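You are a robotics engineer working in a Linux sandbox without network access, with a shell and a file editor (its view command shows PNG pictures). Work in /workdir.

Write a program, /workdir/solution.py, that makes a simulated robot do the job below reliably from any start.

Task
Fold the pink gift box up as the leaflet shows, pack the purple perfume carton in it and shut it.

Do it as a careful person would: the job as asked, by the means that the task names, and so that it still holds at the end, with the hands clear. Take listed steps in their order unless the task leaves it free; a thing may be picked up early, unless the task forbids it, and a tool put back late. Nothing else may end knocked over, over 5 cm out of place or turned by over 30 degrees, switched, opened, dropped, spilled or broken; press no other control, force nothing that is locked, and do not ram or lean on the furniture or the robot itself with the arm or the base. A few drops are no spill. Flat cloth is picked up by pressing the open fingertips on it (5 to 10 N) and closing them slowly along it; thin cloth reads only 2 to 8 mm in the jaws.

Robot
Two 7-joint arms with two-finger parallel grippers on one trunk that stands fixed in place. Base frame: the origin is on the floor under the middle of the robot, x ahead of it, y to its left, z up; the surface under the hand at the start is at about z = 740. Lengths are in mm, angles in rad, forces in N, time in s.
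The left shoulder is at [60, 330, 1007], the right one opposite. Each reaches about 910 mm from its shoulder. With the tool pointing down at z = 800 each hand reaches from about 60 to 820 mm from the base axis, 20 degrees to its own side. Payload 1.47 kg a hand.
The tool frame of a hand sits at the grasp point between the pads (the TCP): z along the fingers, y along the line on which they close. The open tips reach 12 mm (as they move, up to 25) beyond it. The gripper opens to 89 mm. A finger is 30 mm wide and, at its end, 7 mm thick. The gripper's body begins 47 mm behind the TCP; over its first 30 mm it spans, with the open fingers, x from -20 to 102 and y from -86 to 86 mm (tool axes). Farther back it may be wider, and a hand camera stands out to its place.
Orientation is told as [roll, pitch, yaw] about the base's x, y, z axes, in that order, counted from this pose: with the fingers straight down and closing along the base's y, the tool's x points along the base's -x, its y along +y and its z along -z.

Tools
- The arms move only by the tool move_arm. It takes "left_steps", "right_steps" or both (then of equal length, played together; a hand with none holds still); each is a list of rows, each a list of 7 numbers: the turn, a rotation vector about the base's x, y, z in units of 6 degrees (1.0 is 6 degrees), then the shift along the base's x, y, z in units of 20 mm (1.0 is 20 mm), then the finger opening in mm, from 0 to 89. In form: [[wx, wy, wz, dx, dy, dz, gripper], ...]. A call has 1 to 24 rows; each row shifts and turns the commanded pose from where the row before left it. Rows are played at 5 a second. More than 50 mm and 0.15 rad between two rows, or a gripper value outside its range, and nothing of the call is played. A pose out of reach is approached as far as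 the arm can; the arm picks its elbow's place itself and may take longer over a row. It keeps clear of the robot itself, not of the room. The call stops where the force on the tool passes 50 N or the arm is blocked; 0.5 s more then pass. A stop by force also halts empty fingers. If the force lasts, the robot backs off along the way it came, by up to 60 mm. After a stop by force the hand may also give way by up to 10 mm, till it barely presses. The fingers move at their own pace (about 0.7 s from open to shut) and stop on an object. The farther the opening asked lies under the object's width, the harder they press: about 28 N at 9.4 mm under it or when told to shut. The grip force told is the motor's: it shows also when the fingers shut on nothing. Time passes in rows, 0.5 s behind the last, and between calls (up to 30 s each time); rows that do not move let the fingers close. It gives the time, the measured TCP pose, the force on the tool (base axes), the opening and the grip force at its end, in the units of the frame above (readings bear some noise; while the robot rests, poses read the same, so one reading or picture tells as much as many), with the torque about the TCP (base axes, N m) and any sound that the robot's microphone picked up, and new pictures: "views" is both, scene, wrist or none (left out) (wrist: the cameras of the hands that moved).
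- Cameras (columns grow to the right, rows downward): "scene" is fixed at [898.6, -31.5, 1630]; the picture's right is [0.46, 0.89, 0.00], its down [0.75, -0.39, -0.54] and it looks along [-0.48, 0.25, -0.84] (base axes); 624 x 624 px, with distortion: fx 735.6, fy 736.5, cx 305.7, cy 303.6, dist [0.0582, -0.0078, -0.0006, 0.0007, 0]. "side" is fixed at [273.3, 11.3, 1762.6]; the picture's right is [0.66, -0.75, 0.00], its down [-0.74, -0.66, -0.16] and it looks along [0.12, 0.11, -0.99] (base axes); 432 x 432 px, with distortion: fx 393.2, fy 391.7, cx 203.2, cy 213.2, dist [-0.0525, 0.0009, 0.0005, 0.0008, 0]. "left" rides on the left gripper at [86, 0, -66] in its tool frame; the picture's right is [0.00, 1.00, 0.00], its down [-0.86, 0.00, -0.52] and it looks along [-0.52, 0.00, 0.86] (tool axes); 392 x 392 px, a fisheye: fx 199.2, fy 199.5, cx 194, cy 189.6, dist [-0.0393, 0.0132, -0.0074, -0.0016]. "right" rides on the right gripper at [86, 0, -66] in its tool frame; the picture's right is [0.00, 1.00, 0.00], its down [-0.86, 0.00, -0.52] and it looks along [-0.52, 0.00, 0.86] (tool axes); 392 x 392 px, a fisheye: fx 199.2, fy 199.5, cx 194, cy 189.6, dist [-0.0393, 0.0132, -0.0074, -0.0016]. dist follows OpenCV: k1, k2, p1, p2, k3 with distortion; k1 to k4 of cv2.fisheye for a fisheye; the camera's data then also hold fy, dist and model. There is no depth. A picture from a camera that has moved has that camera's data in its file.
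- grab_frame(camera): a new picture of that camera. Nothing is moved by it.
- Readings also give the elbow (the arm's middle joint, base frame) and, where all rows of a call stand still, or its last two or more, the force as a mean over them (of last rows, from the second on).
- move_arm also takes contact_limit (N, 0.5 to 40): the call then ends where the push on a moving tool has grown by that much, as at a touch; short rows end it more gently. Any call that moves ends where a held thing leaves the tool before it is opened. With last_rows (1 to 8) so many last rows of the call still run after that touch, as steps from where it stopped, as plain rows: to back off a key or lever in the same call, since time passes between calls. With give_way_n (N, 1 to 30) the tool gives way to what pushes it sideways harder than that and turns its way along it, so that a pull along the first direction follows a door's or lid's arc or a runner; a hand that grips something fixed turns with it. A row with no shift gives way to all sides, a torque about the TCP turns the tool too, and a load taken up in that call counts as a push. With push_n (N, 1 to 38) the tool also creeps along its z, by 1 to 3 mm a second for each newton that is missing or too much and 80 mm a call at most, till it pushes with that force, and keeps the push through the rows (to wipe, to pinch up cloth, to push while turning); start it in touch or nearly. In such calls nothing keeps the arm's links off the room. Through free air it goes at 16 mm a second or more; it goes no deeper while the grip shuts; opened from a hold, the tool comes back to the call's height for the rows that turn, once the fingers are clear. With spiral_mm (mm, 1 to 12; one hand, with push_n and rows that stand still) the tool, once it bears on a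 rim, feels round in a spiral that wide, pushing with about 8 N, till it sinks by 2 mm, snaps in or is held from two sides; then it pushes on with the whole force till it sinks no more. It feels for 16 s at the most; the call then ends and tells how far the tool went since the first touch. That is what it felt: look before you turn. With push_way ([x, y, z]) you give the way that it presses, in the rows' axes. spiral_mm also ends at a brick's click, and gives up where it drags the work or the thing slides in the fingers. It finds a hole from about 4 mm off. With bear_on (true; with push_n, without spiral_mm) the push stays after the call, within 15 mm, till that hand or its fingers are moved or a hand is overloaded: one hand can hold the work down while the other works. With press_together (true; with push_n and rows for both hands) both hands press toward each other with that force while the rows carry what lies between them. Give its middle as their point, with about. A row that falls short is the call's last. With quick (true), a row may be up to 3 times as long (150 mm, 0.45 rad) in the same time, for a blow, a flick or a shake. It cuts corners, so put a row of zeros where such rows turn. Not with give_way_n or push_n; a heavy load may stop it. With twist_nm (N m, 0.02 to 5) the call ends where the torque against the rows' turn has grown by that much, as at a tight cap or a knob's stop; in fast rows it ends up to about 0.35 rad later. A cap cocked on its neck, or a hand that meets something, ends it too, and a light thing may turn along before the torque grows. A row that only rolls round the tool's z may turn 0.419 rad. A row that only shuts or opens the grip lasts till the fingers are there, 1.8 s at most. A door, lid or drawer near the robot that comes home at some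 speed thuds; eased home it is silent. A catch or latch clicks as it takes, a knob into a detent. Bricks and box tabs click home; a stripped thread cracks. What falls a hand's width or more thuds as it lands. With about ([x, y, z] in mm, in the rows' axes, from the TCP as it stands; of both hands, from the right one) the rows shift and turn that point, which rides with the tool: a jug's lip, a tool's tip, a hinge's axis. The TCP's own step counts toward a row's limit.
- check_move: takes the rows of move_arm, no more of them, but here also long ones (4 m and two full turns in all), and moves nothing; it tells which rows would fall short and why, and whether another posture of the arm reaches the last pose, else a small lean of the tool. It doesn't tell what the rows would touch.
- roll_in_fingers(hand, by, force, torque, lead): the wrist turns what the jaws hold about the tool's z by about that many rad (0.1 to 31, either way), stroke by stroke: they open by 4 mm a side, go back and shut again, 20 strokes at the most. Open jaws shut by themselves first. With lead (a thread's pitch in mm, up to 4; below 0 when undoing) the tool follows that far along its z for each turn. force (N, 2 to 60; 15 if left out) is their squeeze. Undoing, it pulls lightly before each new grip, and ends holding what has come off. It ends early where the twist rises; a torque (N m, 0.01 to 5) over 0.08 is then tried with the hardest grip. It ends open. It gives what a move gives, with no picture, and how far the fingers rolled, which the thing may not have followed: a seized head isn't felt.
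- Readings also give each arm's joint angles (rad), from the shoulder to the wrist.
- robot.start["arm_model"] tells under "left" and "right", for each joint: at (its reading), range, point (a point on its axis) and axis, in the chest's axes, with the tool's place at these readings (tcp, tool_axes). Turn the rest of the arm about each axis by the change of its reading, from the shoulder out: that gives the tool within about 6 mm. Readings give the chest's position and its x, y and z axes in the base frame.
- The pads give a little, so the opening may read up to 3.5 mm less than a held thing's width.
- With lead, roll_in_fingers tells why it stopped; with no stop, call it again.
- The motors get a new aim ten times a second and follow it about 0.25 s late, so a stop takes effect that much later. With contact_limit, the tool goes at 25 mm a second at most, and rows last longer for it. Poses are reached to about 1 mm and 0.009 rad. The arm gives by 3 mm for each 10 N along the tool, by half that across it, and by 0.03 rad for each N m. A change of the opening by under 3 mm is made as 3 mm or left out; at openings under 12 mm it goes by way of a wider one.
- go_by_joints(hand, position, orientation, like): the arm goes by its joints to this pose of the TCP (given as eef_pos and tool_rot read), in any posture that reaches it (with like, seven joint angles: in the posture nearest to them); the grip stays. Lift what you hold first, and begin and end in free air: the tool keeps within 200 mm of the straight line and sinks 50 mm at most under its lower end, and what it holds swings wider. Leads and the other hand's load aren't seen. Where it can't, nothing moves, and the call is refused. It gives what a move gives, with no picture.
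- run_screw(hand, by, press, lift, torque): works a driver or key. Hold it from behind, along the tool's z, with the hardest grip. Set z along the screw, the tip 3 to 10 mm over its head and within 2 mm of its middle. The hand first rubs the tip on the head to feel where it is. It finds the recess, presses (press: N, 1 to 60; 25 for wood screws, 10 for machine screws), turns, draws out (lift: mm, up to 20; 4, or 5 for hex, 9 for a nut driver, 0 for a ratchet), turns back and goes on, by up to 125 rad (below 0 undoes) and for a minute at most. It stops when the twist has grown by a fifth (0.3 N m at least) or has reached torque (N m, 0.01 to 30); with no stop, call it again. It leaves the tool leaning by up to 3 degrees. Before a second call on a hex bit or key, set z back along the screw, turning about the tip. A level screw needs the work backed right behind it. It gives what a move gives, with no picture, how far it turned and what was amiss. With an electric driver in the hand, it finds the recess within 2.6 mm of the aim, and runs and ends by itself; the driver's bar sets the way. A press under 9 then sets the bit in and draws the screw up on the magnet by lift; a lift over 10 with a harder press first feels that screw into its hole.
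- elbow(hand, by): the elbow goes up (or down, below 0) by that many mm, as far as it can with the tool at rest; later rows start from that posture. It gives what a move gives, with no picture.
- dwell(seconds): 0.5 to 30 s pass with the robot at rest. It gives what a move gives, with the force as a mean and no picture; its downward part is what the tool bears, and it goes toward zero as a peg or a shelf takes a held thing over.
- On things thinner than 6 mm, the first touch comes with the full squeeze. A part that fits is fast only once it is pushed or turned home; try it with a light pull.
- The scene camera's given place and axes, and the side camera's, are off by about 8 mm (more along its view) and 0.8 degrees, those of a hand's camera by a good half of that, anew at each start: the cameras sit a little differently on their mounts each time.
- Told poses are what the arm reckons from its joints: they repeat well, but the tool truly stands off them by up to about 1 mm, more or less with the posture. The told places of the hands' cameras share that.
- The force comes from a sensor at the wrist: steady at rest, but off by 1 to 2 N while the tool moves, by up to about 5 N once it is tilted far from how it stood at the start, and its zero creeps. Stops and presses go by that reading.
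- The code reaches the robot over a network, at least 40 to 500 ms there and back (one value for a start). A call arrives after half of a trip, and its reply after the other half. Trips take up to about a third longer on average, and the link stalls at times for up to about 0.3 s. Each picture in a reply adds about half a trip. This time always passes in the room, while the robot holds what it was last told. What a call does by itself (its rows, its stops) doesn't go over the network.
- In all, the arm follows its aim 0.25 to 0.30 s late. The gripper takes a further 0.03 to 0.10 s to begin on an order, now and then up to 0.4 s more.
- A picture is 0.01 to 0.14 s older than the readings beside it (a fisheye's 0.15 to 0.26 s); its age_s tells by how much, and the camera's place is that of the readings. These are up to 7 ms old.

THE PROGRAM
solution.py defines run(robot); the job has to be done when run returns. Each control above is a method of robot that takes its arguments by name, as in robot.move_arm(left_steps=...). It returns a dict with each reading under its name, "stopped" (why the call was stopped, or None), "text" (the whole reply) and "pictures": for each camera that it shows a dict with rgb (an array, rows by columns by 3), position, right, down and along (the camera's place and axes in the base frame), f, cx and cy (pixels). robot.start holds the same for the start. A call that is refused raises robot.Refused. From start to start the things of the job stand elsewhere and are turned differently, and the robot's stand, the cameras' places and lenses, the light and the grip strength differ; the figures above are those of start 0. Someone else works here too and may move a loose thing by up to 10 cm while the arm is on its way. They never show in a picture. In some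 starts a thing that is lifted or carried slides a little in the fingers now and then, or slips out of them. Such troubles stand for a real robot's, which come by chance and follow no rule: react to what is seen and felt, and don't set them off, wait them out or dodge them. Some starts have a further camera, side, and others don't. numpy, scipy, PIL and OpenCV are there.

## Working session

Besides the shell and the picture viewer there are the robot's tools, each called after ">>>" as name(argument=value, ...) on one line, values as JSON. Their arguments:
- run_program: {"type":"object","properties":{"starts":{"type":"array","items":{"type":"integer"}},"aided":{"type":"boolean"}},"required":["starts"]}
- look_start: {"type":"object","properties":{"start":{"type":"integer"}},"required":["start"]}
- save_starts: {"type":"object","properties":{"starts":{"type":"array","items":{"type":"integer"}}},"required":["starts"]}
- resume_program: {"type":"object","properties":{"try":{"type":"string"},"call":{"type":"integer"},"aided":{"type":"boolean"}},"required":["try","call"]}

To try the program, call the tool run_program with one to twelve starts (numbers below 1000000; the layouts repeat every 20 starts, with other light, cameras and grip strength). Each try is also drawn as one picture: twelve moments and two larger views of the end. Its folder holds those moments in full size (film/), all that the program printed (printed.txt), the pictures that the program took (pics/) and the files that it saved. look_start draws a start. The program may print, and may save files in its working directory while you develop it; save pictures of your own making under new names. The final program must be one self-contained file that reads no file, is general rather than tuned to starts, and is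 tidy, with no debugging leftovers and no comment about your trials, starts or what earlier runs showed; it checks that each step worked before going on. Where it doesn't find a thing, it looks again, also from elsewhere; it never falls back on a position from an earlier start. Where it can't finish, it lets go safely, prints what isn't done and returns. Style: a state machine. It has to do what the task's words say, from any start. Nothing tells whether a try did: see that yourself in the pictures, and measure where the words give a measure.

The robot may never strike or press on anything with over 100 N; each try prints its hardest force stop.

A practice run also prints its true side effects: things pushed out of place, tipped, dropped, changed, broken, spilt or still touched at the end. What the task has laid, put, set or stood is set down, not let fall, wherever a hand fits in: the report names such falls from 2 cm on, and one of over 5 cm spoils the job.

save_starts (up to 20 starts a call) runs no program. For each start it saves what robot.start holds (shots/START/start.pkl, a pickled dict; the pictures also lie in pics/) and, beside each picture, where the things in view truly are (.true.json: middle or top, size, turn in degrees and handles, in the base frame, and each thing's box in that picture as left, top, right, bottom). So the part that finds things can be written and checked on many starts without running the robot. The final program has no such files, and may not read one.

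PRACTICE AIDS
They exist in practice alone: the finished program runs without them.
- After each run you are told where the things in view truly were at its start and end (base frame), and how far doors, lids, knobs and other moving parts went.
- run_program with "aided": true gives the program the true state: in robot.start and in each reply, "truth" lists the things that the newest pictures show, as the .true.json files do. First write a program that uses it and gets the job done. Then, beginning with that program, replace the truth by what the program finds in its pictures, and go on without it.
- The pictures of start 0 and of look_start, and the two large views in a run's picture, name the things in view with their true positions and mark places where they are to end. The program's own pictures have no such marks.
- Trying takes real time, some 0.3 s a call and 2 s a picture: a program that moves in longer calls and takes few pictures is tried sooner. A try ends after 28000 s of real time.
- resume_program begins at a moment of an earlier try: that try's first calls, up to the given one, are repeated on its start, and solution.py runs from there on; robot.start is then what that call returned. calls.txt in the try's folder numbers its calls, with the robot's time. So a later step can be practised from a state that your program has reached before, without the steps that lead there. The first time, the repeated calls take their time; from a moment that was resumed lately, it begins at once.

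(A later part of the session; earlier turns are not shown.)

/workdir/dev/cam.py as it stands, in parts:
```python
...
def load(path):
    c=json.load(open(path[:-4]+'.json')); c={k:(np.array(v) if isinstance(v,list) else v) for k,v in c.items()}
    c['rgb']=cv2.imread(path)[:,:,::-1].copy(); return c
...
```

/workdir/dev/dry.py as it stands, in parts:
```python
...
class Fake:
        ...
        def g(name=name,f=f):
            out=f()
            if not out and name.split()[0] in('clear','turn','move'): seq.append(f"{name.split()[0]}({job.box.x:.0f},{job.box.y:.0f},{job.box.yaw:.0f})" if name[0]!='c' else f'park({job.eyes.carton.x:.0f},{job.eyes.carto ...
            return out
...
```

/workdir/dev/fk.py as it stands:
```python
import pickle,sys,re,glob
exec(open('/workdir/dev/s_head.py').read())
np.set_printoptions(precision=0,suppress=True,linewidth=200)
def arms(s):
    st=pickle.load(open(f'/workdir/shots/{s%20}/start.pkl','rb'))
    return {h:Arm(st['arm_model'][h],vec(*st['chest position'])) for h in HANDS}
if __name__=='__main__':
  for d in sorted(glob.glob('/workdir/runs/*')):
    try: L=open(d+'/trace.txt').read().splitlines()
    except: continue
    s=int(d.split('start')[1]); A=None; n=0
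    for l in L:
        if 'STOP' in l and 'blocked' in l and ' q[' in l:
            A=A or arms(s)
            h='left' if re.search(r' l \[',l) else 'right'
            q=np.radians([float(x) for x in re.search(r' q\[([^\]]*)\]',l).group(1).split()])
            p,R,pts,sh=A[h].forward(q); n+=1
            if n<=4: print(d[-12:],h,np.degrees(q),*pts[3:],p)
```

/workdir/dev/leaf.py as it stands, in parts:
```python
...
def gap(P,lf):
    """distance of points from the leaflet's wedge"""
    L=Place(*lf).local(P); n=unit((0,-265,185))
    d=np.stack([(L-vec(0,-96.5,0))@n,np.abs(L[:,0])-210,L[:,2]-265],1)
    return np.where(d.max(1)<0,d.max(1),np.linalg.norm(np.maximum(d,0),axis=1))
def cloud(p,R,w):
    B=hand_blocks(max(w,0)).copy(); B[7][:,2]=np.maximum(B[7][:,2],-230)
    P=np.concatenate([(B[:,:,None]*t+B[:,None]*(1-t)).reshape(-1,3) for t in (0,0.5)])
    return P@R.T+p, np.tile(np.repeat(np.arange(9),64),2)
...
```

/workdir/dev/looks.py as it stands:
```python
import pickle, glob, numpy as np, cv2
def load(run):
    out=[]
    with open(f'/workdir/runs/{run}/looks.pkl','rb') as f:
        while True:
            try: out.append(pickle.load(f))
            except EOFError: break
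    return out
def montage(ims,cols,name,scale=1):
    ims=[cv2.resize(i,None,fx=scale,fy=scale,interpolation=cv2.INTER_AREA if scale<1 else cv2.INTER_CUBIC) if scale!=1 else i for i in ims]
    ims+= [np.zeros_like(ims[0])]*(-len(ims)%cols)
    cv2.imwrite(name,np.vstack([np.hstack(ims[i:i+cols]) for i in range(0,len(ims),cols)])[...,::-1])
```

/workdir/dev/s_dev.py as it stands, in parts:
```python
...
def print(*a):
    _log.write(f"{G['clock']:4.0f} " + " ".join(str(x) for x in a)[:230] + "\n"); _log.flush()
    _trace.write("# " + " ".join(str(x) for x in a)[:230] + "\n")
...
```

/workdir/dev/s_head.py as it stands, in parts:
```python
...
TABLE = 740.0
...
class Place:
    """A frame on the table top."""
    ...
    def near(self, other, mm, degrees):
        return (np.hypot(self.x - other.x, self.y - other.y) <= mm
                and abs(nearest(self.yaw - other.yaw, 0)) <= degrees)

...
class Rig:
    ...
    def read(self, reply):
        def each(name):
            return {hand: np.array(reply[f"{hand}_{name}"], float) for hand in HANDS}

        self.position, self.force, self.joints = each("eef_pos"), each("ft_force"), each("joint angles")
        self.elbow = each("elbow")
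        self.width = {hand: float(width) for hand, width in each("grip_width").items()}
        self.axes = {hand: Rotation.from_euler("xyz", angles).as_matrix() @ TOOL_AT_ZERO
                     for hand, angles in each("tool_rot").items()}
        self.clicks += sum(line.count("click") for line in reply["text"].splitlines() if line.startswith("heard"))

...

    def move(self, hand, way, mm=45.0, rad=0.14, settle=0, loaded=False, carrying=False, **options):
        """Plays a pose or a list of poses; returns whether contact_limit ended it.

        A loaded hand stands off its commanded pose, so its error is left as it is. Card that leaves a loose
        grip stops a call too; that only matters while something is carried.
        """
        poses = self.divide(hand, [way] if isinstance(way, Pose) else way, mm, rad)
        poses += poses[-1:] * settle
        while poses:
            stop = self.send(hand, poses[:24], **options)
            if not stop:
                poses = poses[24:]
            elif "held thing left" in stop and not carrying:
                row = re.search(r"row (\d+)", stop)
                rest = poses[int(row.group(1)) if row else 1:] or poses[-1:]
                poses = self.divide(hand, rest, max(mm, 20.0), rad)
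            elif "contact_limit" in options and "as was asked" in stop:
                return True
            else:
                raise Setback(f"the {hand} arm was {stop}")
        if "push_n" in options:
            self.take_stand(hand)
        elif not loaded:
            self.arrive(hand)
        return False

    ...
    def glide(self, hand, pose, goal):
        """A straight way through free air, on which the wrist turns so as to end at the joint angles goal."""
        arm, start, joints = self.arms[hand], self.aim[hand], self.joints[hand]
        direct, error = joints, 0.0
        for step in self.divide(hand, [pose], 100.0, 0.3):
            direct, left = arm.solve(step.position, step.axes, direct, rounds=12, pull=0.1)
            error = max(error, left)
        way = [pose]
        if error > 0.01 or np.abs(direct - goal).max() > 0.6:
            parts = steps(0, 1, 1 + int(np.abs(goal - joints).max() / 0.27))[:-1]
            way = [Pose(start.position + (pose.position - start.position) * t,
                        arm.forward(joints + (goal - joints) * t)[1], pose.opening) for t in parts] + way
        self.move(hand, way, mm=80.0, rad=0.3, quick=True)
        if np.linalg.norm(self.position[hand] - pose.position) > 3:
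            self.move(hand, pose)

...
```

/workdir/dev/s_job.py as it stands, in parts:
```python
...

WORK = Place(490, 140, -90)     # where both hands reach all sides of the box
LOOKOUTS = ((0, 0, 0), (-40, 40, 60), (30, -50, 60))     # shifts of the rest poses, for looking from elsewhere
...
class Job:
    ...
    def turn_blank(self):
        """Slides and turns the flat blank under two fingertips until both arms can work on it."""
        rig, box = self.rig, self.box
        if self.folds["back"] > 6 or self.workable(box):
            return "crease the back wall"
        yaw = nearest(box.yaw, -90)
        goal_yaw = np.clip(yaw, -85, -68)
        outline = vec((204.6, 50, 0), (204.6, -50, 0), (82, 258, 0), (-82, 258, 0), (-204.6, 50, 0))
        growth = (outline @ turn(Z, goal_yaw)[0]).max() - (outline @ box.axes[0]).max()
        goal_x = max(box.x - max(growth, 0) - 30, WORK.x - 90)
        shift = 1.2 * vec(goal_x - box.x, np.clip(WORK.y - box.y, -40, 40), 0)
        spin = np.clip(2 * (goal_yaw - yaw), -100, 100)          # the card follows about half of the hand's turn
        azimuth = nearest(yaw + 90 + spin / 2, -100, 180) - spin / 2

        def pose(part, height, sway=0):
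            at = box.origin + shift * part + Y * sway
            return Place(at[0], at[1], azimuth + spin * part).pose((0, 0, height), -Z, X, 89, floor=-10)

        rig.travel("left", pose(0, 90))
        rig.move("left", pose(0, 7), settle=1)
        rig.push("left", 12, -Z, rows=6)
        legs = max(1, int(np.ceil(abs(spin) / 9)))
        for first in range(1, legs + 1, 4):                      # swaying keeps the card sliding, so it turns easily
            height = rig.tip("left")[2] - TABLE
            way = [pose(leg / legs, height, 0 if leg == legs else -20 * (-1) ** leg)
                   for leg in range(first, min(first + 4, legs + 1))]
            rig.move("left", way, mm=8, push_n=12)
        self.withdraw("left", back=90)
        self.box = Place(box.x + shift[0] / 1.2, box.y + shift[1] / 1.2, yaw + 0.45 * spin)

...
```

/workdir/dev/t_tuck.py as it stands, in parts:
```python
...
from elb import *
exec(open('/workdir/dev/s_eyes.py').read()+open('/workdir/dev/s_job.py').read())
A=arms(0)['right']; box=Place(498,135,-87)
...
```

>>> resume_program(try="070_start16", call=377, aided=true)

```text
start 16: the program ran to its end; ended at 843 s after 131 calls; force stops 0; side effects: none; picture: runs/074_start16/film.png
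truly, at the start (base frame, mm): pink gift box middle [376.0, 27.0, 741.0], turned -46.0 degrees; purple perfume carton middle [387.0, -323.0, 758.0], turned 102.0 degrees; pink gift box inside top [379.0, 30.0, 743.0], turned -46.0 degrees; pink gift box lid middle [492.0, 138.0, 741.0], turned to -0.0 degrees (shut 90.0, open 0.0); pink gift box left lid wing middle [422.0, 211.0, 741.0], turned to 0.0 degrees (shut 90.0, open 0.0); pink gift box back wall middle [435.0, 83.0, 741.0], turned to -0.0 degrees (shut 90.0, open 0.0); pink gift box left back ear middle [355.0, 164.0, 741.0], turned to 0.0 degrees (shut 90.0, open 0.0); pink gift box tuck flap middle [546.0, 190.0, 741.0], turned to -0.0 degrees (shut 90.0, open 0.0); pink gift box left outer wall middle [293.0, 114.0, 741.0], turned to -0.0 degrees (shut 90.0, open 0.0); pink gift box right lid wing middle [562.0, 65.0, 741.0], turned to 0.0 degrees (shut 90.0, open 0.0); pink gift box left wall top middle [273.0, 136.0, 741.0], turned to 0.0 degrees (shut 90.0, open 0.0); pink gift box right back ear middle [512.0, 0.0, 741.0], turned to 0.0 degrees (shut 90.0, open 0.0); pink gift box left inner wall middle [252.0, 157.0, 741.0], turned to 0.0 degrees (shut 90.0, open 0.0); pink gift box right inner wall middle [500.0, -102.0, 741.0], turned to 0.0 degrees (shut 90.0, open 0.0); pink gift box right outer wall middle [459.0, -59.0, 741.0], turned to -0.0 degrees (shut 90.0, open 0.0); pink gift box front wall middle [318.0, -28.0, 741.0], turned to 0.0 degrees (shut 90.0, open 0.0)
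truly, at the end (base frame, mm): pink gift box middle [500.0, 144.0, 741.0], turned -87.0 degrees; purple perfume carton middle [387.0, -323.0, 758.0], turned 102.0 degrees; pink gift box inside top [504.0, 144.0, 743.0], turned -87.0 degrees; pink gift box left lid wing middle [550.0, 248.0, 848.0], turned to -1.2 degrees (shut 90.0, open 0.0); pink gift box right lid wing middle [562.0, 46.0, 848.0], turned to 0.1 degrees (shut 90.0, open 0.0); pink gift box left wall top middle [495.0, 234.0, 794.0], turned to 93.5 degrees (shut 90.0, open 0.0); pink gift box right wall top middle [506.0, 54.0, 794.0], turned to 92.6 degrees (shut 90.0, open 0.0); pink gift box tuck flap middle [558.0, 147.0, 922.0], turned to 0.1 degrees (shut 90.0, open 0.0); pink gift box right front ear middle [475.0, 52.0, 767.0], turned to 89.5 degrees (shut 90.0, open 0.0); pink gift box left outer wall middle [495.0, 237.0, 768.0], turned to 89.5 degrees (shut 90.0, open 0.0); pink gift box right outer wall middle [506.0, 51.0, 768.0], turned to 89.5 degrees (shut 90.0, open 0.0); pink gift box left inner wall middle [495.0, 230.0, 768.0], turned to 85.7 degrees (shut 90.0, open 0.0); pink gift box right inner wall middle [505.0, 58.0, 768.0], turned to 86.6 degrees (shut 90.0, open 0.0); pink gift box lid middle [556.0, 147.0, 847.0], turned to -0.8 degrees (shut 90.0, open 0.0); pink gift box front wall middle [446.0, 141.0, 768.0], turned to 89.4 degrees (shut 90.0, open 0.0); pink gift box back wall middle [554.0, 147.0, 768.0], turned to 89.4 degrees (shut 90.0, open 0.0)
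truly, parts that move: pink gift box lid turns from 90 (shut) to 0 (open) degrees: -0 at the start, -1.1 to -0 on the way, -0.8 at the end; pink gift box left lid wing turns from 90 (shut) to 0 (open) degrees: 0 at the start, -1.2 to 0 on the way, -1.2 at the end; pink gift box back wall turns from 90 (shut) to 0 (open) degrees: -0 at the start, -0 to 89.4 on the way, 89.4 at the end; pink gift box left back ear turns from 90 (shut) to 0 (open) degrees: 0 at the start, 0 to 89.7 on the way, 89.4 at the end; pink gift box tuck flap turns from 90 (shut) to 0 (open) degrees: -0 at the start, -0 to 0.1 on the way, 0.1 at the end; pink gift box left outer wall turns from 90 (shut) to 0 (open) degrees: -0 at the start, -0 to 90.2 on the way, 89.5 at the end; pink gift box right lid wing turns from 90 (shut) to 0 (open) degrees: 0 at the start, 0 to 0.1 on the way, 0.1 at the end; pink gift box left wall top turns from 90 (shut) to 0 (open) degrees: 0 at the start, 0 to 95 on the way, 93.5 at the end
```

```bash
cd /workdir; dev/lg 1 | cut -c1-170; grep "lock_side\|press_down" $(ls -d runs/*/ | tail -1)trace.txt | sed 's/ q\[.*//; s/fold_side.//; s/press_down.//' | cut -d' ' -f3- | grep "push\|w9\.\|w[1-8]\." | head -24
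```

```text
/workdir/runs/074_start16/
 617    look2 c11 (501,143,-86) d[-6.  0.] 257/319 err[ 0.6 -0. ]0.7 front=86 back=82 Lfe=84 Lbe=85 LA=48 LB=93 LC=87 Rfe=85 Rbe=85 RC=-4 BAD LC=87/59 LB=93/44 
 617 == fold the left side c11 real 49
 629    look1 c17 (501,144,-86) d[-0. -0.] 82/113 err[ 0.3 -0.1]0.7  BAD LC=87/59 
 680    heard: click, click
 696    look2 c52 (500,142,-86) d[ 1. -1.] 299/341 err[ 0.6 -0.4]0.6 back=86 LA=88  
 696 == fold the right side c52 real 237
 706    look1 c58 (500,142,-86) d[1. 0.] 128/131 err[ 1.1 -0.3]0.6   
 734    look1 c74 (500,143,-86) d[-0.  0.] 129/132 err[ 1.5 -0.3]0.7 RC=16  
 761    look1 c88 (500,143,-86) d[-0.  1.] 102/108 err[1.2 0.2]0.7 RA=36 RC=22  
 797    stop: stopped in row 5 (right hand): the held thing left the tool; the commanded pose is now the measured one
 812    heard: click, click
 842    look2 c131 (500,143,-87) d[-1.  0.] 287/319 err[ 0.5 -0. ]0.4 front=89 RA=86 RB=93 RC=87  
 842 == fold the right wing c131 real 551
 842 Done: the box is folded up, packed and shut.
push r [42.1 -3.4  8.3] F[ 2.5 -3.2 25.1] w0.0
lock_side l [-91.   -0.2  10.1] F[-3.1  1.1  2.1] w9.2
lock_side l [-90.7  -0.3  26.2] F[-2.9  1.4 -0.5] w9.2
push l [-91.1  -0.2  24.6] F[-1.5 -2.9 21.3] w9.6
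push l [-91.2  -0.   24.3] F[-1.7 -4.1 33.7] w9.6
push l [-88.9  -0.8  56.2] F[ 0.2 -1.7 10.1] w0.0
push l [-88.   -0.7  55.6] F[ 1.  -5.1 23.2] w0.0
push l [-88.3  -0.8  54.6] F[ 1.5 -5.9 30.1] w0.0
push l [-42.5  -4.2   7.9] F[-0.3 -4.  23.7] w0.0
lock_side r [88.7 -0.1 13.3] F[-0.7 -1.4  7.1] w9.2
lock_side r [88.7 -0.1 27.1] F[-2.7  0.1  1. ] w9.6
push r [88.7 -0.  27. ] F[ 1.  -4.3 22.1] w9.6
push r [88.7  0.  26.7] F[ 2.1 -6.6 35.6] w9.6
push r [87.3 -1.5 56.1] F[ 0.3 -1.3 11.2] w0.0
push r [87.  -1.5 55.5] F[ 1.4 -3.2 21. ] w0.0
push r [86.9 -1.4 55.1] F[ 2.4 -4.8 30.5] w0.0
```

```bash
cd /workdir; cat dev/dry.py; cat dev/leaflets.json
```

```text
import sys, pickle, json, traceback, os
import numpy as np
os.chdir('/tmp')
src=''.join(open('/workdir/dev/'+f).read() for f in ('s_head.py','s_eyes.py','s_job.py'))
exec(src)
def truth(i):
    T={}
    for c in ('scene','side','left','right'):
        for t in json.load(open(f'/workdir/shots/{i}/pics/000_{c}.true.json'))['things']: T[t['name']]=t
    return T
class Fake:
    class Refused(Exception): pass
    def __init__(s,i):
        s.start=pickle.load(open(f'/workdir/shots/{i}/start.pkl','rb')); s.rep=dict(s.start); s.rows=0; s.bad={}
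        s.arm={h:Arm(s.start['arm_model'][h],vec(0,0,1007)) for h in HANDS}
        s.p={h:vec(*s.start[h+'_eef_pos']) for h in HANDS}; s.R={h:Rotation.from_euler('xyz',s.start[h+'_tool_rot']).as_matrix()@TOOL_AT_ZERO for h in HANDS}
        s.q={h:vec(*s.start[h+'_joint angles']) for h in HANDS}; s.elb=0
    def go_by_joints(s,hand,position,orientation,like):
        h=hand; s.p[h]=vec(*position); s.R[h]=Rotation.from_euler('xyz',orientation).as_matrix()@TOOL_AT_ZERO; s.q[h]=vec(*like); s.rows+=15
        s.rep={**s.rep,h+'_eef_pos':s.p[h],h+'_tool_rot':orientation,h+'_joint angles':s.q[h],'stopped':None}; return s.rep
    def move_arm(s,left_steps=None,right_steps=None,**kw):
        h='left' if left_steps else 'right'; rows=np.array(left_steps or right_steps); assert 1<=len(rows)<=24
        who=[f.name for f in traceback.extract_stack() if f.name not in('move','send','run','<lambda>','<module>','move_arm','main')]
        k=3 if kw.get('quick') else 1
        for n,r in enumerate(rows):
            assert np.linalg.norm(r[:3])*np.radians(6)<=0.15*k and np.linalg.norm(r[3:6])*20<=50*k and 0<=r[6]<=89,(who,r)
            s.p[h]=s.p[h]+r[3:6]*20; s.R[h]=Rotation.from_rotvec(r[:3]*np.radians(6)).as_matrix()@s.R[h]; s.rows+=1
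            if n%3==2 or n==len(rows)-1 or k>1:
                s.q[h],e=s.arm[h].solve(s.p[h],s.R[h],s.q[h],rounds=12,pull=0.1)
                if e>0.02: key=h[0]+':'+'/'.join(who[:3]); s.bad[key]=max(s.bad.get(key,(0,))[0],round(e,2)),tuple(int(v) for v in np.degrees(s.q[h]))
                if h=='right':
                    ey=s.arm[h].forward(s.q[h])[2][3][1]
                    if ey<s.elb: s.elb=ey; s.elbw=who[:2]
        s.rows+=2.5
        w=rows[-1][6]
        if w==48: w=52
        if w==0 and any(x in who for x in('pinch',)): w=3.0
        s.rep={**s.rep,h+'_eef_pos':s.p[h],h+'_tool_rot':Rotation.from_matrix(s.R[h]@TOOL_AT_ZERO).as_euler('xyz'),h+'_grip_width':w,h+'_joint angles':s.q[h],h+'_ft_force':vec(9,0,0) if 'push_n' in kw else vec(0,0,0),'stopped':None,'text':''}
        if 'roll_in' in who: s.rep['text']='heard: click'
        return s.rep
def main(i):
    T=truth(i); b=T['pink gift box']; c=T['purple perfume carton']; r=Fake(i); job=Job(r)
    class E:
        carton=Place(*c['centre'][:2],c['yaw'])
        def views(s,hands=HANDS): return []
        def find_blank(s,v,g): return Place(*b['centre'][:2],b['yaw'])
        def calibrate(s,v,box): return box
        def fit_box(s,v,box,folds,before,mm): return box,folds
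        def find_carton(s,v): return s.carton
    job.eyes=E(); sd=job.set_carton_down
    def down():
        sd(); t=job.rig.tip('right'); a=job.rig.axes['right'][:,0]; job.eyes.carton=Place(t[0],t[1],np.degrees(np.arctan2(a[1],a[0])))
    job.set_carton_down=down
    seq=[]
    for name,f in list(job.states.items()):
        def g(name=name,f=f):
            out=f()
            if not out and name.split()[0] in('clear','turn','move'): seq.append(f"{name.split()[0]}({job.box.x:.0f},{job.box.y:.0f},{job.box.yaw:.0f})" if name[0]!='c' else f'park({job.eyes.carton.x:.0f},{job.eyes.carton.y:.0f})')
            return out
        job.states[name]=g
    job.run(); print(i,b['centre'][:2],b['yaw'],' '.join(seq),f't={r.rows/5:.0f} elbow {r.elb:.0f}',r.elbw)
    for k,v in r.bad.items():
        if v[0]>0.12: print('    ',k,float(v[0]),v[1])
for i in map(int,sys.argv[1:]): main(i)
{"0": [773.0, 278.0, -71.0], "1": [738.0, 8.0, -108.0], "2": [857.0, 274.0, -107.0], "6": [756.0, 103.0, -107.0], "8": [794.0, 332.0, -84.0], "15": [746.0, 162.0, -75.0], "16": [748.0, -28.0, -95.0], "17": [886.0, 151.0, -82.0], "19": [865.0, 166.0, -95.0]}
```

```bash
cd /workdir; python3 - <<'E'
import json,glob
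LF={}
for i in range(20):
    for c in ('scene','side','left','right'):
        try: T=json.load(open(f'/workdir/shots/{i}/pics/000_{c}.true.json'))['things']
        except FileNotFoundError: continue
        for t in T:
            if 'leaflet' in t['name']: LF[i]=[*t['centre'][:2],t['yaw']]
print(LF)
old={int(k):v for k,v in json.load(open('dev/leaflets.json')).items()}
json.dump({**LF,**old},open('dev/leaflets.json','w'))
s=open('dev/dry.py').read()
s=s.replace("exec(src)\n","""if os.environ.get('WX'): src=re.sub(r'WORK = Place\\(\\d+','WORK = Place('+os.environ['WX'],src)
exec(src)
L=open('/workdir/dev/leaf.py').read(); exec(L[L.index('LF='):L.index('if __name')])
""").replace("import sys,","import re, sys,")
s=s.replace("s.elb=0\n","s.elb=0; s.lf=LF.get(i); s.near={}\n")
s=s.replace("            if n%3==2 or","""            if s.lf:
                P,kk=cloud(s.p[h],s.R[h],r[6]); g=gap(P,s.lf); key=h[0]+':'+'/'.join([w for w in who if w!='g'][:2])
                if g.min()<s.near.get(key,(16,))[0]: s.near[key]=(round(g.min()),int(kk[g.argmin()]))
            if n%3==2 or""")
s=s.replace("        s.rep={**s.rep,h+'_eef_pos':s.p[h],h+'_tool_rot':Rotation.from_matrix","        if w==0 and 'lock_side' in who and s.p[h][2]<TABLE+60: w=9.2\n        s.rep={**s.rep,h+'_eef_pos':s.p[h],h+'_tool_rot':Rotation.from_matrix").replace("if 'roll_in' in who","if 'lock_side' in who")
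s=s.replace("    for k,v in r.bad.items():","    if r.near: print('     near',*(f'{k}={v[0]}({v[1]})' for k,v in r.near.items()))\n    for k,v in r.bad.items():")
open('dev/dry.py','w').write(s)
E
WX=490 python3 dev/dry.py 15 6 | grep -v Done & WX=460 python3 dev/dry.py 15 6 16 7 > /tmp/o2; wait; grep -v Done /tmp/o2
```

```text
{1: [738.0, 8.0, -108.0], 2: [857.0, 274.0, -107.0], 6: [756.0, 103.0, -107.0]}
15 [364.0, -49.0] -97.0 turn(400,-9,-86) move(490,140,-90) t=713 elbow -450 ['g', 'find_things']
     near l:raise_lid=-7(6) l:move_blank/release_lid=10(5) l:fold_back_wall/pinch_lid=6(5) l:fold_front_wall/swing_lid=9(6) l:fold_ears=-18(6)
     l:g/fold_ears/hold 0.14 (5, 13, 11, 132, 22, 32, 173)
     l:g/fold_side/roll_in 0.26 (64, 22, -49, 131, 27, 37, 173)
6 [421.0, 216.0] -59.0 park(470,-266) move(490,140,-90) t=706 elbow -331 ['g', 'clear_carton']
     near r:fold_ears=-11(6) r:shut_lid=-5(8)
     l:g/fold_ears/hold 0.14 (5, 13, 11, 132, 22, 32, 173)
     l:g/fold_side/roll_in 0.26 (64, 22, -49, 131, 27, 37, 173)
15 [364.0, -49.0] -97.0 turn(370,-9,-86) move(460,140,-90) t=716 elbow -456 ['g', 'find_things']
     near l:fold_ears=6(6)
     r:g/raise_lid/hold 0.22 (-31, -60, 74, 179, -40, -55, -163)
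     l:g/fold_ears/hold 0.13 (5, 12, 13, 138, 25, 26, 173)
     l:g/fold_side/roll_in 0.36 (78, 13, -61, 136, 19, 38, 173)
6 [421.0, 216.0] -59.0 park(460,-266) move(460,140,-90) t=709 elbow -354 ['g', 'fold_side']
     near r:fold_ears=13(6)
     l:g/fold_ears/hold 0.13 (5, 12, 13, 138, 25, 26, 173)
     l:g/fold_side/roll_in 0.36 (78, 13, -61, 136, 19, 38, 173)
16 [376.0, 27.0] -46.0 move(460,140,-90) t=693 elbow -432 ['g', 'find_things']
     l:g/fold_ears/hold 0.13 (5, 12, 13, 138, 25, 26, 173)
     l:g/fold_side/roll_in 0.36 (78, 13, -61, 136, 18, 38, 173)
7 [462.0, 150.0] -96.0 park(460,-267) turn(432,140,-86) move(460,140,-90) t=728 elbow -354 ['g', 'fold_side']
     l:g/fold_ears/hold 0.13 (5, 13, 13, 138, 25, 26, 173)
     l:g/fold_side/roll_in 0.36 (78, 13, -61, 136, 19, 38, 173)
```

```bash
cd /workdir; python3 - <<'E'
p='/workdir/dev/s_job.py'; s=open(p).read()
s=s.replace("WORK = Place(490, 140, -90)","WORK = Place(460, 140, -90)").replace("WORK.x - 90)","WORK.x - 75)")
open(p,'w').write(s)
p='/workdir/dev/s_head.py'; s=open(p).read()
s=s.replace("self.move(hand, way, mm=80.0, rad=0.3, quick=True)","self.move(hand, way, mm=40.0)").replace("way, mm=45.0, rad=0.14","way, mm=28.0, rad=0.14").replace('''        self.elbow = each("elbow")\n''','')
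open(p,'w').write(s)
E
cat dev/expo.py; ls shots | wc -l
```

```text
import pickle,numpy as np,glob,sys
out=[]
for s in sorted((int(d.split('/')[-1]) for d in glob.glob('/workdir/shots/*')),key=lambda s:(s%20,s)):
    st=pickle.load(open(f'/workdir/shots/{s}/start.pkl','rb')); t=f'{s}:'
    for k in ('scene','side','left','right'):
        if k not in st['pictures']: t+=' -'; continue
        im=st['pictures'][k]['rgb']; h=len(im); c=im[h//8:h*5//8,h//5:h*4//5]
        t+=f' {np.median(c[...,0]):.0f}'+(f'({(c[...,1]>250).mean():.2f})' if (c[...,1]>250).mean()>0.03 else '')
    out.append(t)
print(' | '.join(out))
40
```

>>> save_starts(starts=[38,39,40,41,42,44,45,46,47,48,49,51,52,53,54,55,56,57,58,59])

```text
shots/38: start.pkl, pics/000_scene.true.json, pics/000_right.true.json, pics/000_left.true.json, pics/000_side.true.json
shots/39: start.pkl, pics/000_scene.true.json, pics/000_right.true.json, pics/000_left.true.json, pics/000_side.true.json
shots/40: start.pkl, pics/000_scene.true.json, pics/000_right.true.json, pics/000_left.true.json, pics/000_side.true.json
shots/41: start.pkl, pics/000_scene.true.json, pics/000_right.true.json, pics/000_left.true.json, pics/000_side.true.json
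shots/42: start.pkl, pics/000_scene.true.json, pics/000_right.true.json, pics/000_left.true.json, pics/000_side.true.json
shots/44: start.pkl, pics/000_scene.true.json, pics/000_right.true.json, pics/000_left.true.json, pics/000_side.true.json
shots/45: start.pkl, pics/000_scene.true.json, pics/000_right.true.json, pics/000_left.true.json, pics/000_side.true.json
shots/46: start.pkl, pics/000_scene.true.json, pics/000_right.true.json, pics/000_left.true.json, pics/000_side.true.json
shots/47: start.pkl, pics/000_scene.true.json, pics/000_right.true.json, pics/000_left.true.json, pics/000_side.true.json
shots/48: start.pkl, pics/000_scene.true.json, pics/000_right.true.json, pics/000_left.true.json, pics/000_side.true.json
shots/49: start.pkl, pics/000_scene.true.json, pics/000_right.true.json, pics/000_left.true.json, pics/000_side.true.json
shots/51: start.pkl, pics/000_scene.true.json, pics/000_right.true.json, pics/000_left.true.json, pics/000_side.true.json
shots/52: start.pkl, pics/000_scene.true.json, pics/000_right.true.json, pics/000_left.true.json, pics/000_side.true.json
shots/53: start.pkl, pics/000_scene.true.json, pics/000_right.true.json, pics/000_left.true.json, pics/000_side.true.json
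shots/54: start.pkl, pics/000_scene.true.json, pics/000_right.true.json, pics/000_left.true.json, pics/000_side.true.json
shots/55: start.pkl, pics/000_scene.true.json, pics/000_right.true.json, pics/000_left.true.json, pics/000_side.true.json
shots/56: start.pkl, pics/000_scene.true.json, pics/000_right.true.json, pics/000_left.true.json, pics/000_side.true.json
shots/57: start.pkl, pics/000_scene.true.json, pics/000_right.true.json, pics/000_left.true.json, pics/000_side.true.json
shots/58: start.pkl, pics/000_scene.true.json, pics/000_right.true.json, pics/000_left.true.json, pics/000_side.true.json
shots/59: start.pkl, pics/000_scene.true.json, pics/000_right.true.json, pics/000_left.true.json, pics/000_side.true.json
```

>>> save_starts(starts=[60,61,62,64,65,66,67,68,69,71,72,73,74,75,76,77,78,79,80,81])

```text
shots/60: start.pkl, pics/000_scene.true.json, pics/000_right.true.json, pics/000_left.true.json, pics/000_side.true.json
shots/61: start.pkl, pics/000_scene.true.json, pics/000_right.true.json, pics/000_left.true.json, pics/000_side.true.json
shots/62: start.pkl, pics/000_scene.true.json, pics/000_right.true.json, pics/000_left.true.json, pics/000_side.true.json
shots/64: start.pkl, pics/000_scene.true.json, pics/000_right.true.json, pics/000_left.true.json, pics/000_side.true.json
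shots/65: start.pkl, pics/000_scene.true.json, pics/000_right.true.json, pics/000_left.true.json, pics/000_side.true.json
shots/66: start.pkl, pics/000_scene.true.json, pics/000_right.true.json, pics/000_left.true.json, pics/000_side.true.json
shots/67: start.pkl, pics/000_scene.true.json, pics/000_right.true.json, pics/000_left.true.json, pics/000_side.true.json
shots/68: start.pkl, pics/000_scene.true.json, pics/000_right.true.json, pics/000_left.true.json, pics/000_side.true.json
shots/69: start.pkl, pics/000_scene.true.json, pics/000_right.true.json, pics/000_left.true.json, pics/000_side.true.json
shots/71: start.pkl, pics/000_scene.true.json, pics/000_right.true.json, pics/000_left.true.json, pics/000_side.true.json
shots/72: start.pkl, pics/000_scene.true.json, pics/000_right.true.json, pics/000_left.true.json, pics/000_side.true.json
shots/73: start.pkl, pics/000_scene.true.json, pics/000_right.true.json, pics/000_left.true.json, pics/000_side.true.json
shots/74: start.pkl, pics/000_scene.true.json, pics/000_right.true.json, pics/000_left.true.json, pics/000_side.true.json
shots/75: start.pkl, pics/000_scene.true.json, pics/000_right.true.json, pics/000_left.true.json, pics/000_side.true.json
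shots/76: start.pkl, pics/000_scene.true.json, pics/000_right.true.json, pics/000_left.true.json, pics/000_side.true.json
shots/77: start.pkl, pics/000_scene.true.json, pics/000_right.true.json, pics/000_left.true.json, pics/000_side.true.json
shots/78: start.pkl, pics/000_scene.true.json, pics/000_right.true.json, pics/000_left.true.json, pics/000_side.true.json
shots/79: start.pkl, pics/000_scene.true.json, pics/000_right.true.json, pics/000_left.true.json, pics/000_side.true.json
shots/80: start.pkl, pics/000_scene.true.json, pics/000_right.true.json, pics/000_left.true.json, pics/000_side.true.json
shots/81: start.pkl, pics/000_scene.true.json, pics/000_right.true.json, pics/000_left.true.json, pics/000_side.true.json
```

```bash
cd /workdir; python3 - <<'E'
import pickle,numpy as np,glob,cv2,sys
sys.path.insert(0,'dev'); from looks import montage
R=[]; n=0; side=0
for s in sorted(int(d.split('/')[-1]) for d in glob.glob('shots/*')):
    st=pickle.load(open(f'shots/{s}/start.pkl','rb')); n+=1; side+='side' in st['pictures']
    for k,p in st['pictures'].items():
        im=p['rgb']; h=len(im); c=im[h//8:h*5//8,h//5:h*4//5]
        R.append((float(np.median(c[...,1])),float((c[...,1]>250).mean()),float((c[...,0]>250).mean()),s,k,im))
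print(n,'starts',side,'with side')
R.sort(key=lambda r:r[0]); print('dark',[(r[3],r[4],int(r[0])) for r in R[:6]])
D=R[:3]
R.sort(key=lambda r:-r[2]); print('bright',[(r[3],r[4],round(r[1],2),round(r[2],2)) for r in R[:12]])
montage([cv2.resize(r[5],(260,260),interpolation=cv2.INTER_AREA) for r in R[:9]+D],4,'/tmp/m.png')
E
```

```text
80 starts 80 with side
dark [(20, 'side', 63), (32, 'right', 64), (65, 'side', 64), (68, 'left', 65), (7, 'side', 69), (81, 'scene', 69)]
bright [(10, 'right', 0.99, 0.99), (3, 'right', 0.05, 0.34), (3, 'side', 0.05, 0.1), (39, 'scene', 0.01, 0.03), (33, 'side', 0.0, 0.03), (38, 'side', 0.0, 0.03), (0, 'right', 0.0, 0.03), (70, 'right', 0.0, 0.02), (29, 'right', 0.0, 0.02), (24, 'right', 0.0, 0.01), (12, 'side', 0.0, 0.01), (18, 'scene', 0.0, 0.01)]
```

View /tmp/m.png

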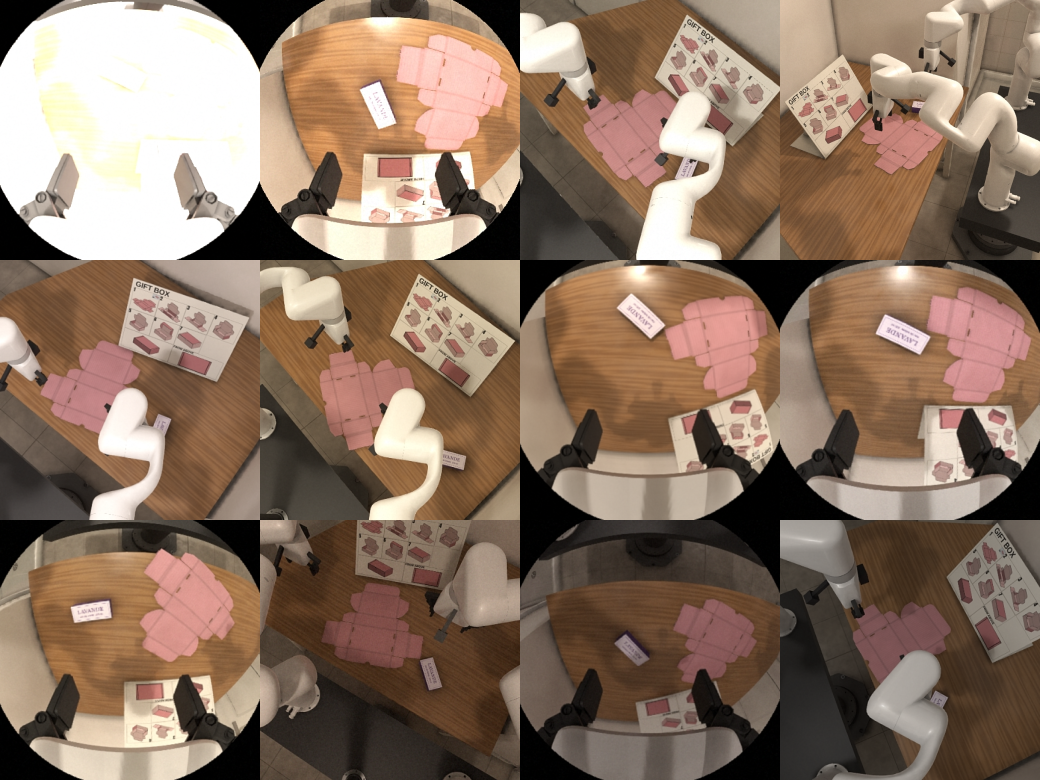

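```bash
cd /workdir; cat dev/ev.py; python3 - <<'E'
import pickle
st=pickle.load(open('/workdir/shots/10/start.pkl','rb'))
for k,p in st['pictures'].items(): print(k,{a:b for a,b in p.items() if a in('position','model','dist','f','along')})
E
ls dev/t_*
```

```text
"""offline helpers for the vision"""
import sys,os,glob,time; sys.path.insert(0,'/workdir/dev')
from looks import *
exec(open('/workdir/dev/s_head.py').read()+open('/workdir/dev/s_eyes.py').read())
_d=open('/workdir/dev/s_dev.py').read(); exec(_d[_d.index('NAME = {'):_d.index('class Spy')])
np.set_printoptions(precision=1,suppress=True,linewidth=180)
class R: pass
def mkview(raw,eyes):
    r=R(); r.position,r.axes,r.width=raw['position'],raw['axes'],raw['width']
    v=View(raw['camera'],raw['pic'],r,eyes.mounts[raw['camera']]); v.rgb=raw['pic']['rgb']; return v
def overlay(v,box,folds,zoom=2,crop=None):
    im=np.clip(v.rgb*(170/np.percentile(v.rgb,90)),0,255); im[v.known<0.5]=im[v.known<0.5]*0.6+np.array([0,0,60])
    im=cv2.resize(im.astype(np.uint8),None,fx=zoom,fy=zoom,interpolation=cv2.INTER_CUBIC)
    sh=box_shape(box,folds); P=edge_points(v.faces(sh)); uv=v.project(P)
    d=v.depths(v.rays(uv),sh).min(0); vis=d>np.linalg.norm(P-v.position,axis=1)-4
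    n,s,ac,pl,no=v.find_edges(sh,hanging_on({'base'}),4); e=((uv[s]*ac).sum(-1)-pl)/no
    col={i:((0,255,0) if abs(x)<2.5 else (255,0,0)) for i,x in zip(s,e)}
    for i in np.flatnonzero(vis): cv2.circle(im,tuple(int(x) for x in (uv[i]+.5)*zoom-.5),1,col.get(i,(255,255,0)),-1)
    if crop: x0,y0,w=crop; im=im[y0*zoom:(y0+w)*zoom,x0*zoom:(x0+w)*zoom]
    return im
def calibrated(L):
    eyes=Eyes(None,None); c=[l for l in L if l['kind']=='calibrate'][-1]; i=L.index(c) if False else [k for k,l in enumerate(L) if l is c][0]
    raws=c['views']+(L[i+1]['views'] if len(c['views'])==8 else [])
    rest=[mkview(r,eyes) for r in raws[-2:]]
    b=eyes.find_blank(rest,Place(490,100,-90)); views=[mkview(r,eyes) for r in raws]
    b2=eyes.calibrate(views,b)
    return eyes,b,b2,views
scene {'position': array([ 168.1, 1013.6, 1544.9]), 'along': array([ 0.284 , -0.7367, -0.6137]), 'f': 842.1, 'dist': array([ 0.0582, -0.0078, -0.0006,  0.0007,  0.    ]), 'model': 'radial'}
right {'position': array([ 358.9, -125.8, 1121.8]), 'along': array([ 5.174e-01,  2.000e-04, -8.557e-01]), 'f': 199.2, 'dist': array([-0.0393,  0.0132, -0.0074, -0.0016]), 'model': 'fisheye'}
left {'position': array([ 375.9,  267.2, 1097.9]), 'along': array([ 5.187e-01, -2.000e-04, -8.549e-01]), 'f': 199.2, 'dist': array([-0.0393,  0.0132, -0.0074, -0.0016]), 'model': 'fisheye'}
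side {'position': array([ 165.2,  -47.5, 1680.8]), 'along': array([ 0.2837,  0.1448, -0.9479]), 'f': 434.4, 'dist': array([-0.0525,  0.0009,  0.0005,  0.0008,  0.    ]), 'model': 'radial'}
dev/t_carton.py
dev/t_el.py
dev/t_fit.py
dev/t_fit_old.py
dev/t_ik.py
dev/t_null.py
dev/t_outline.py
dev/t_ov.py
dev/t_raw.py
dev/t_sw.py
dev/t_tuck.py
dev/t_wing.py
dev/t_work.py
```

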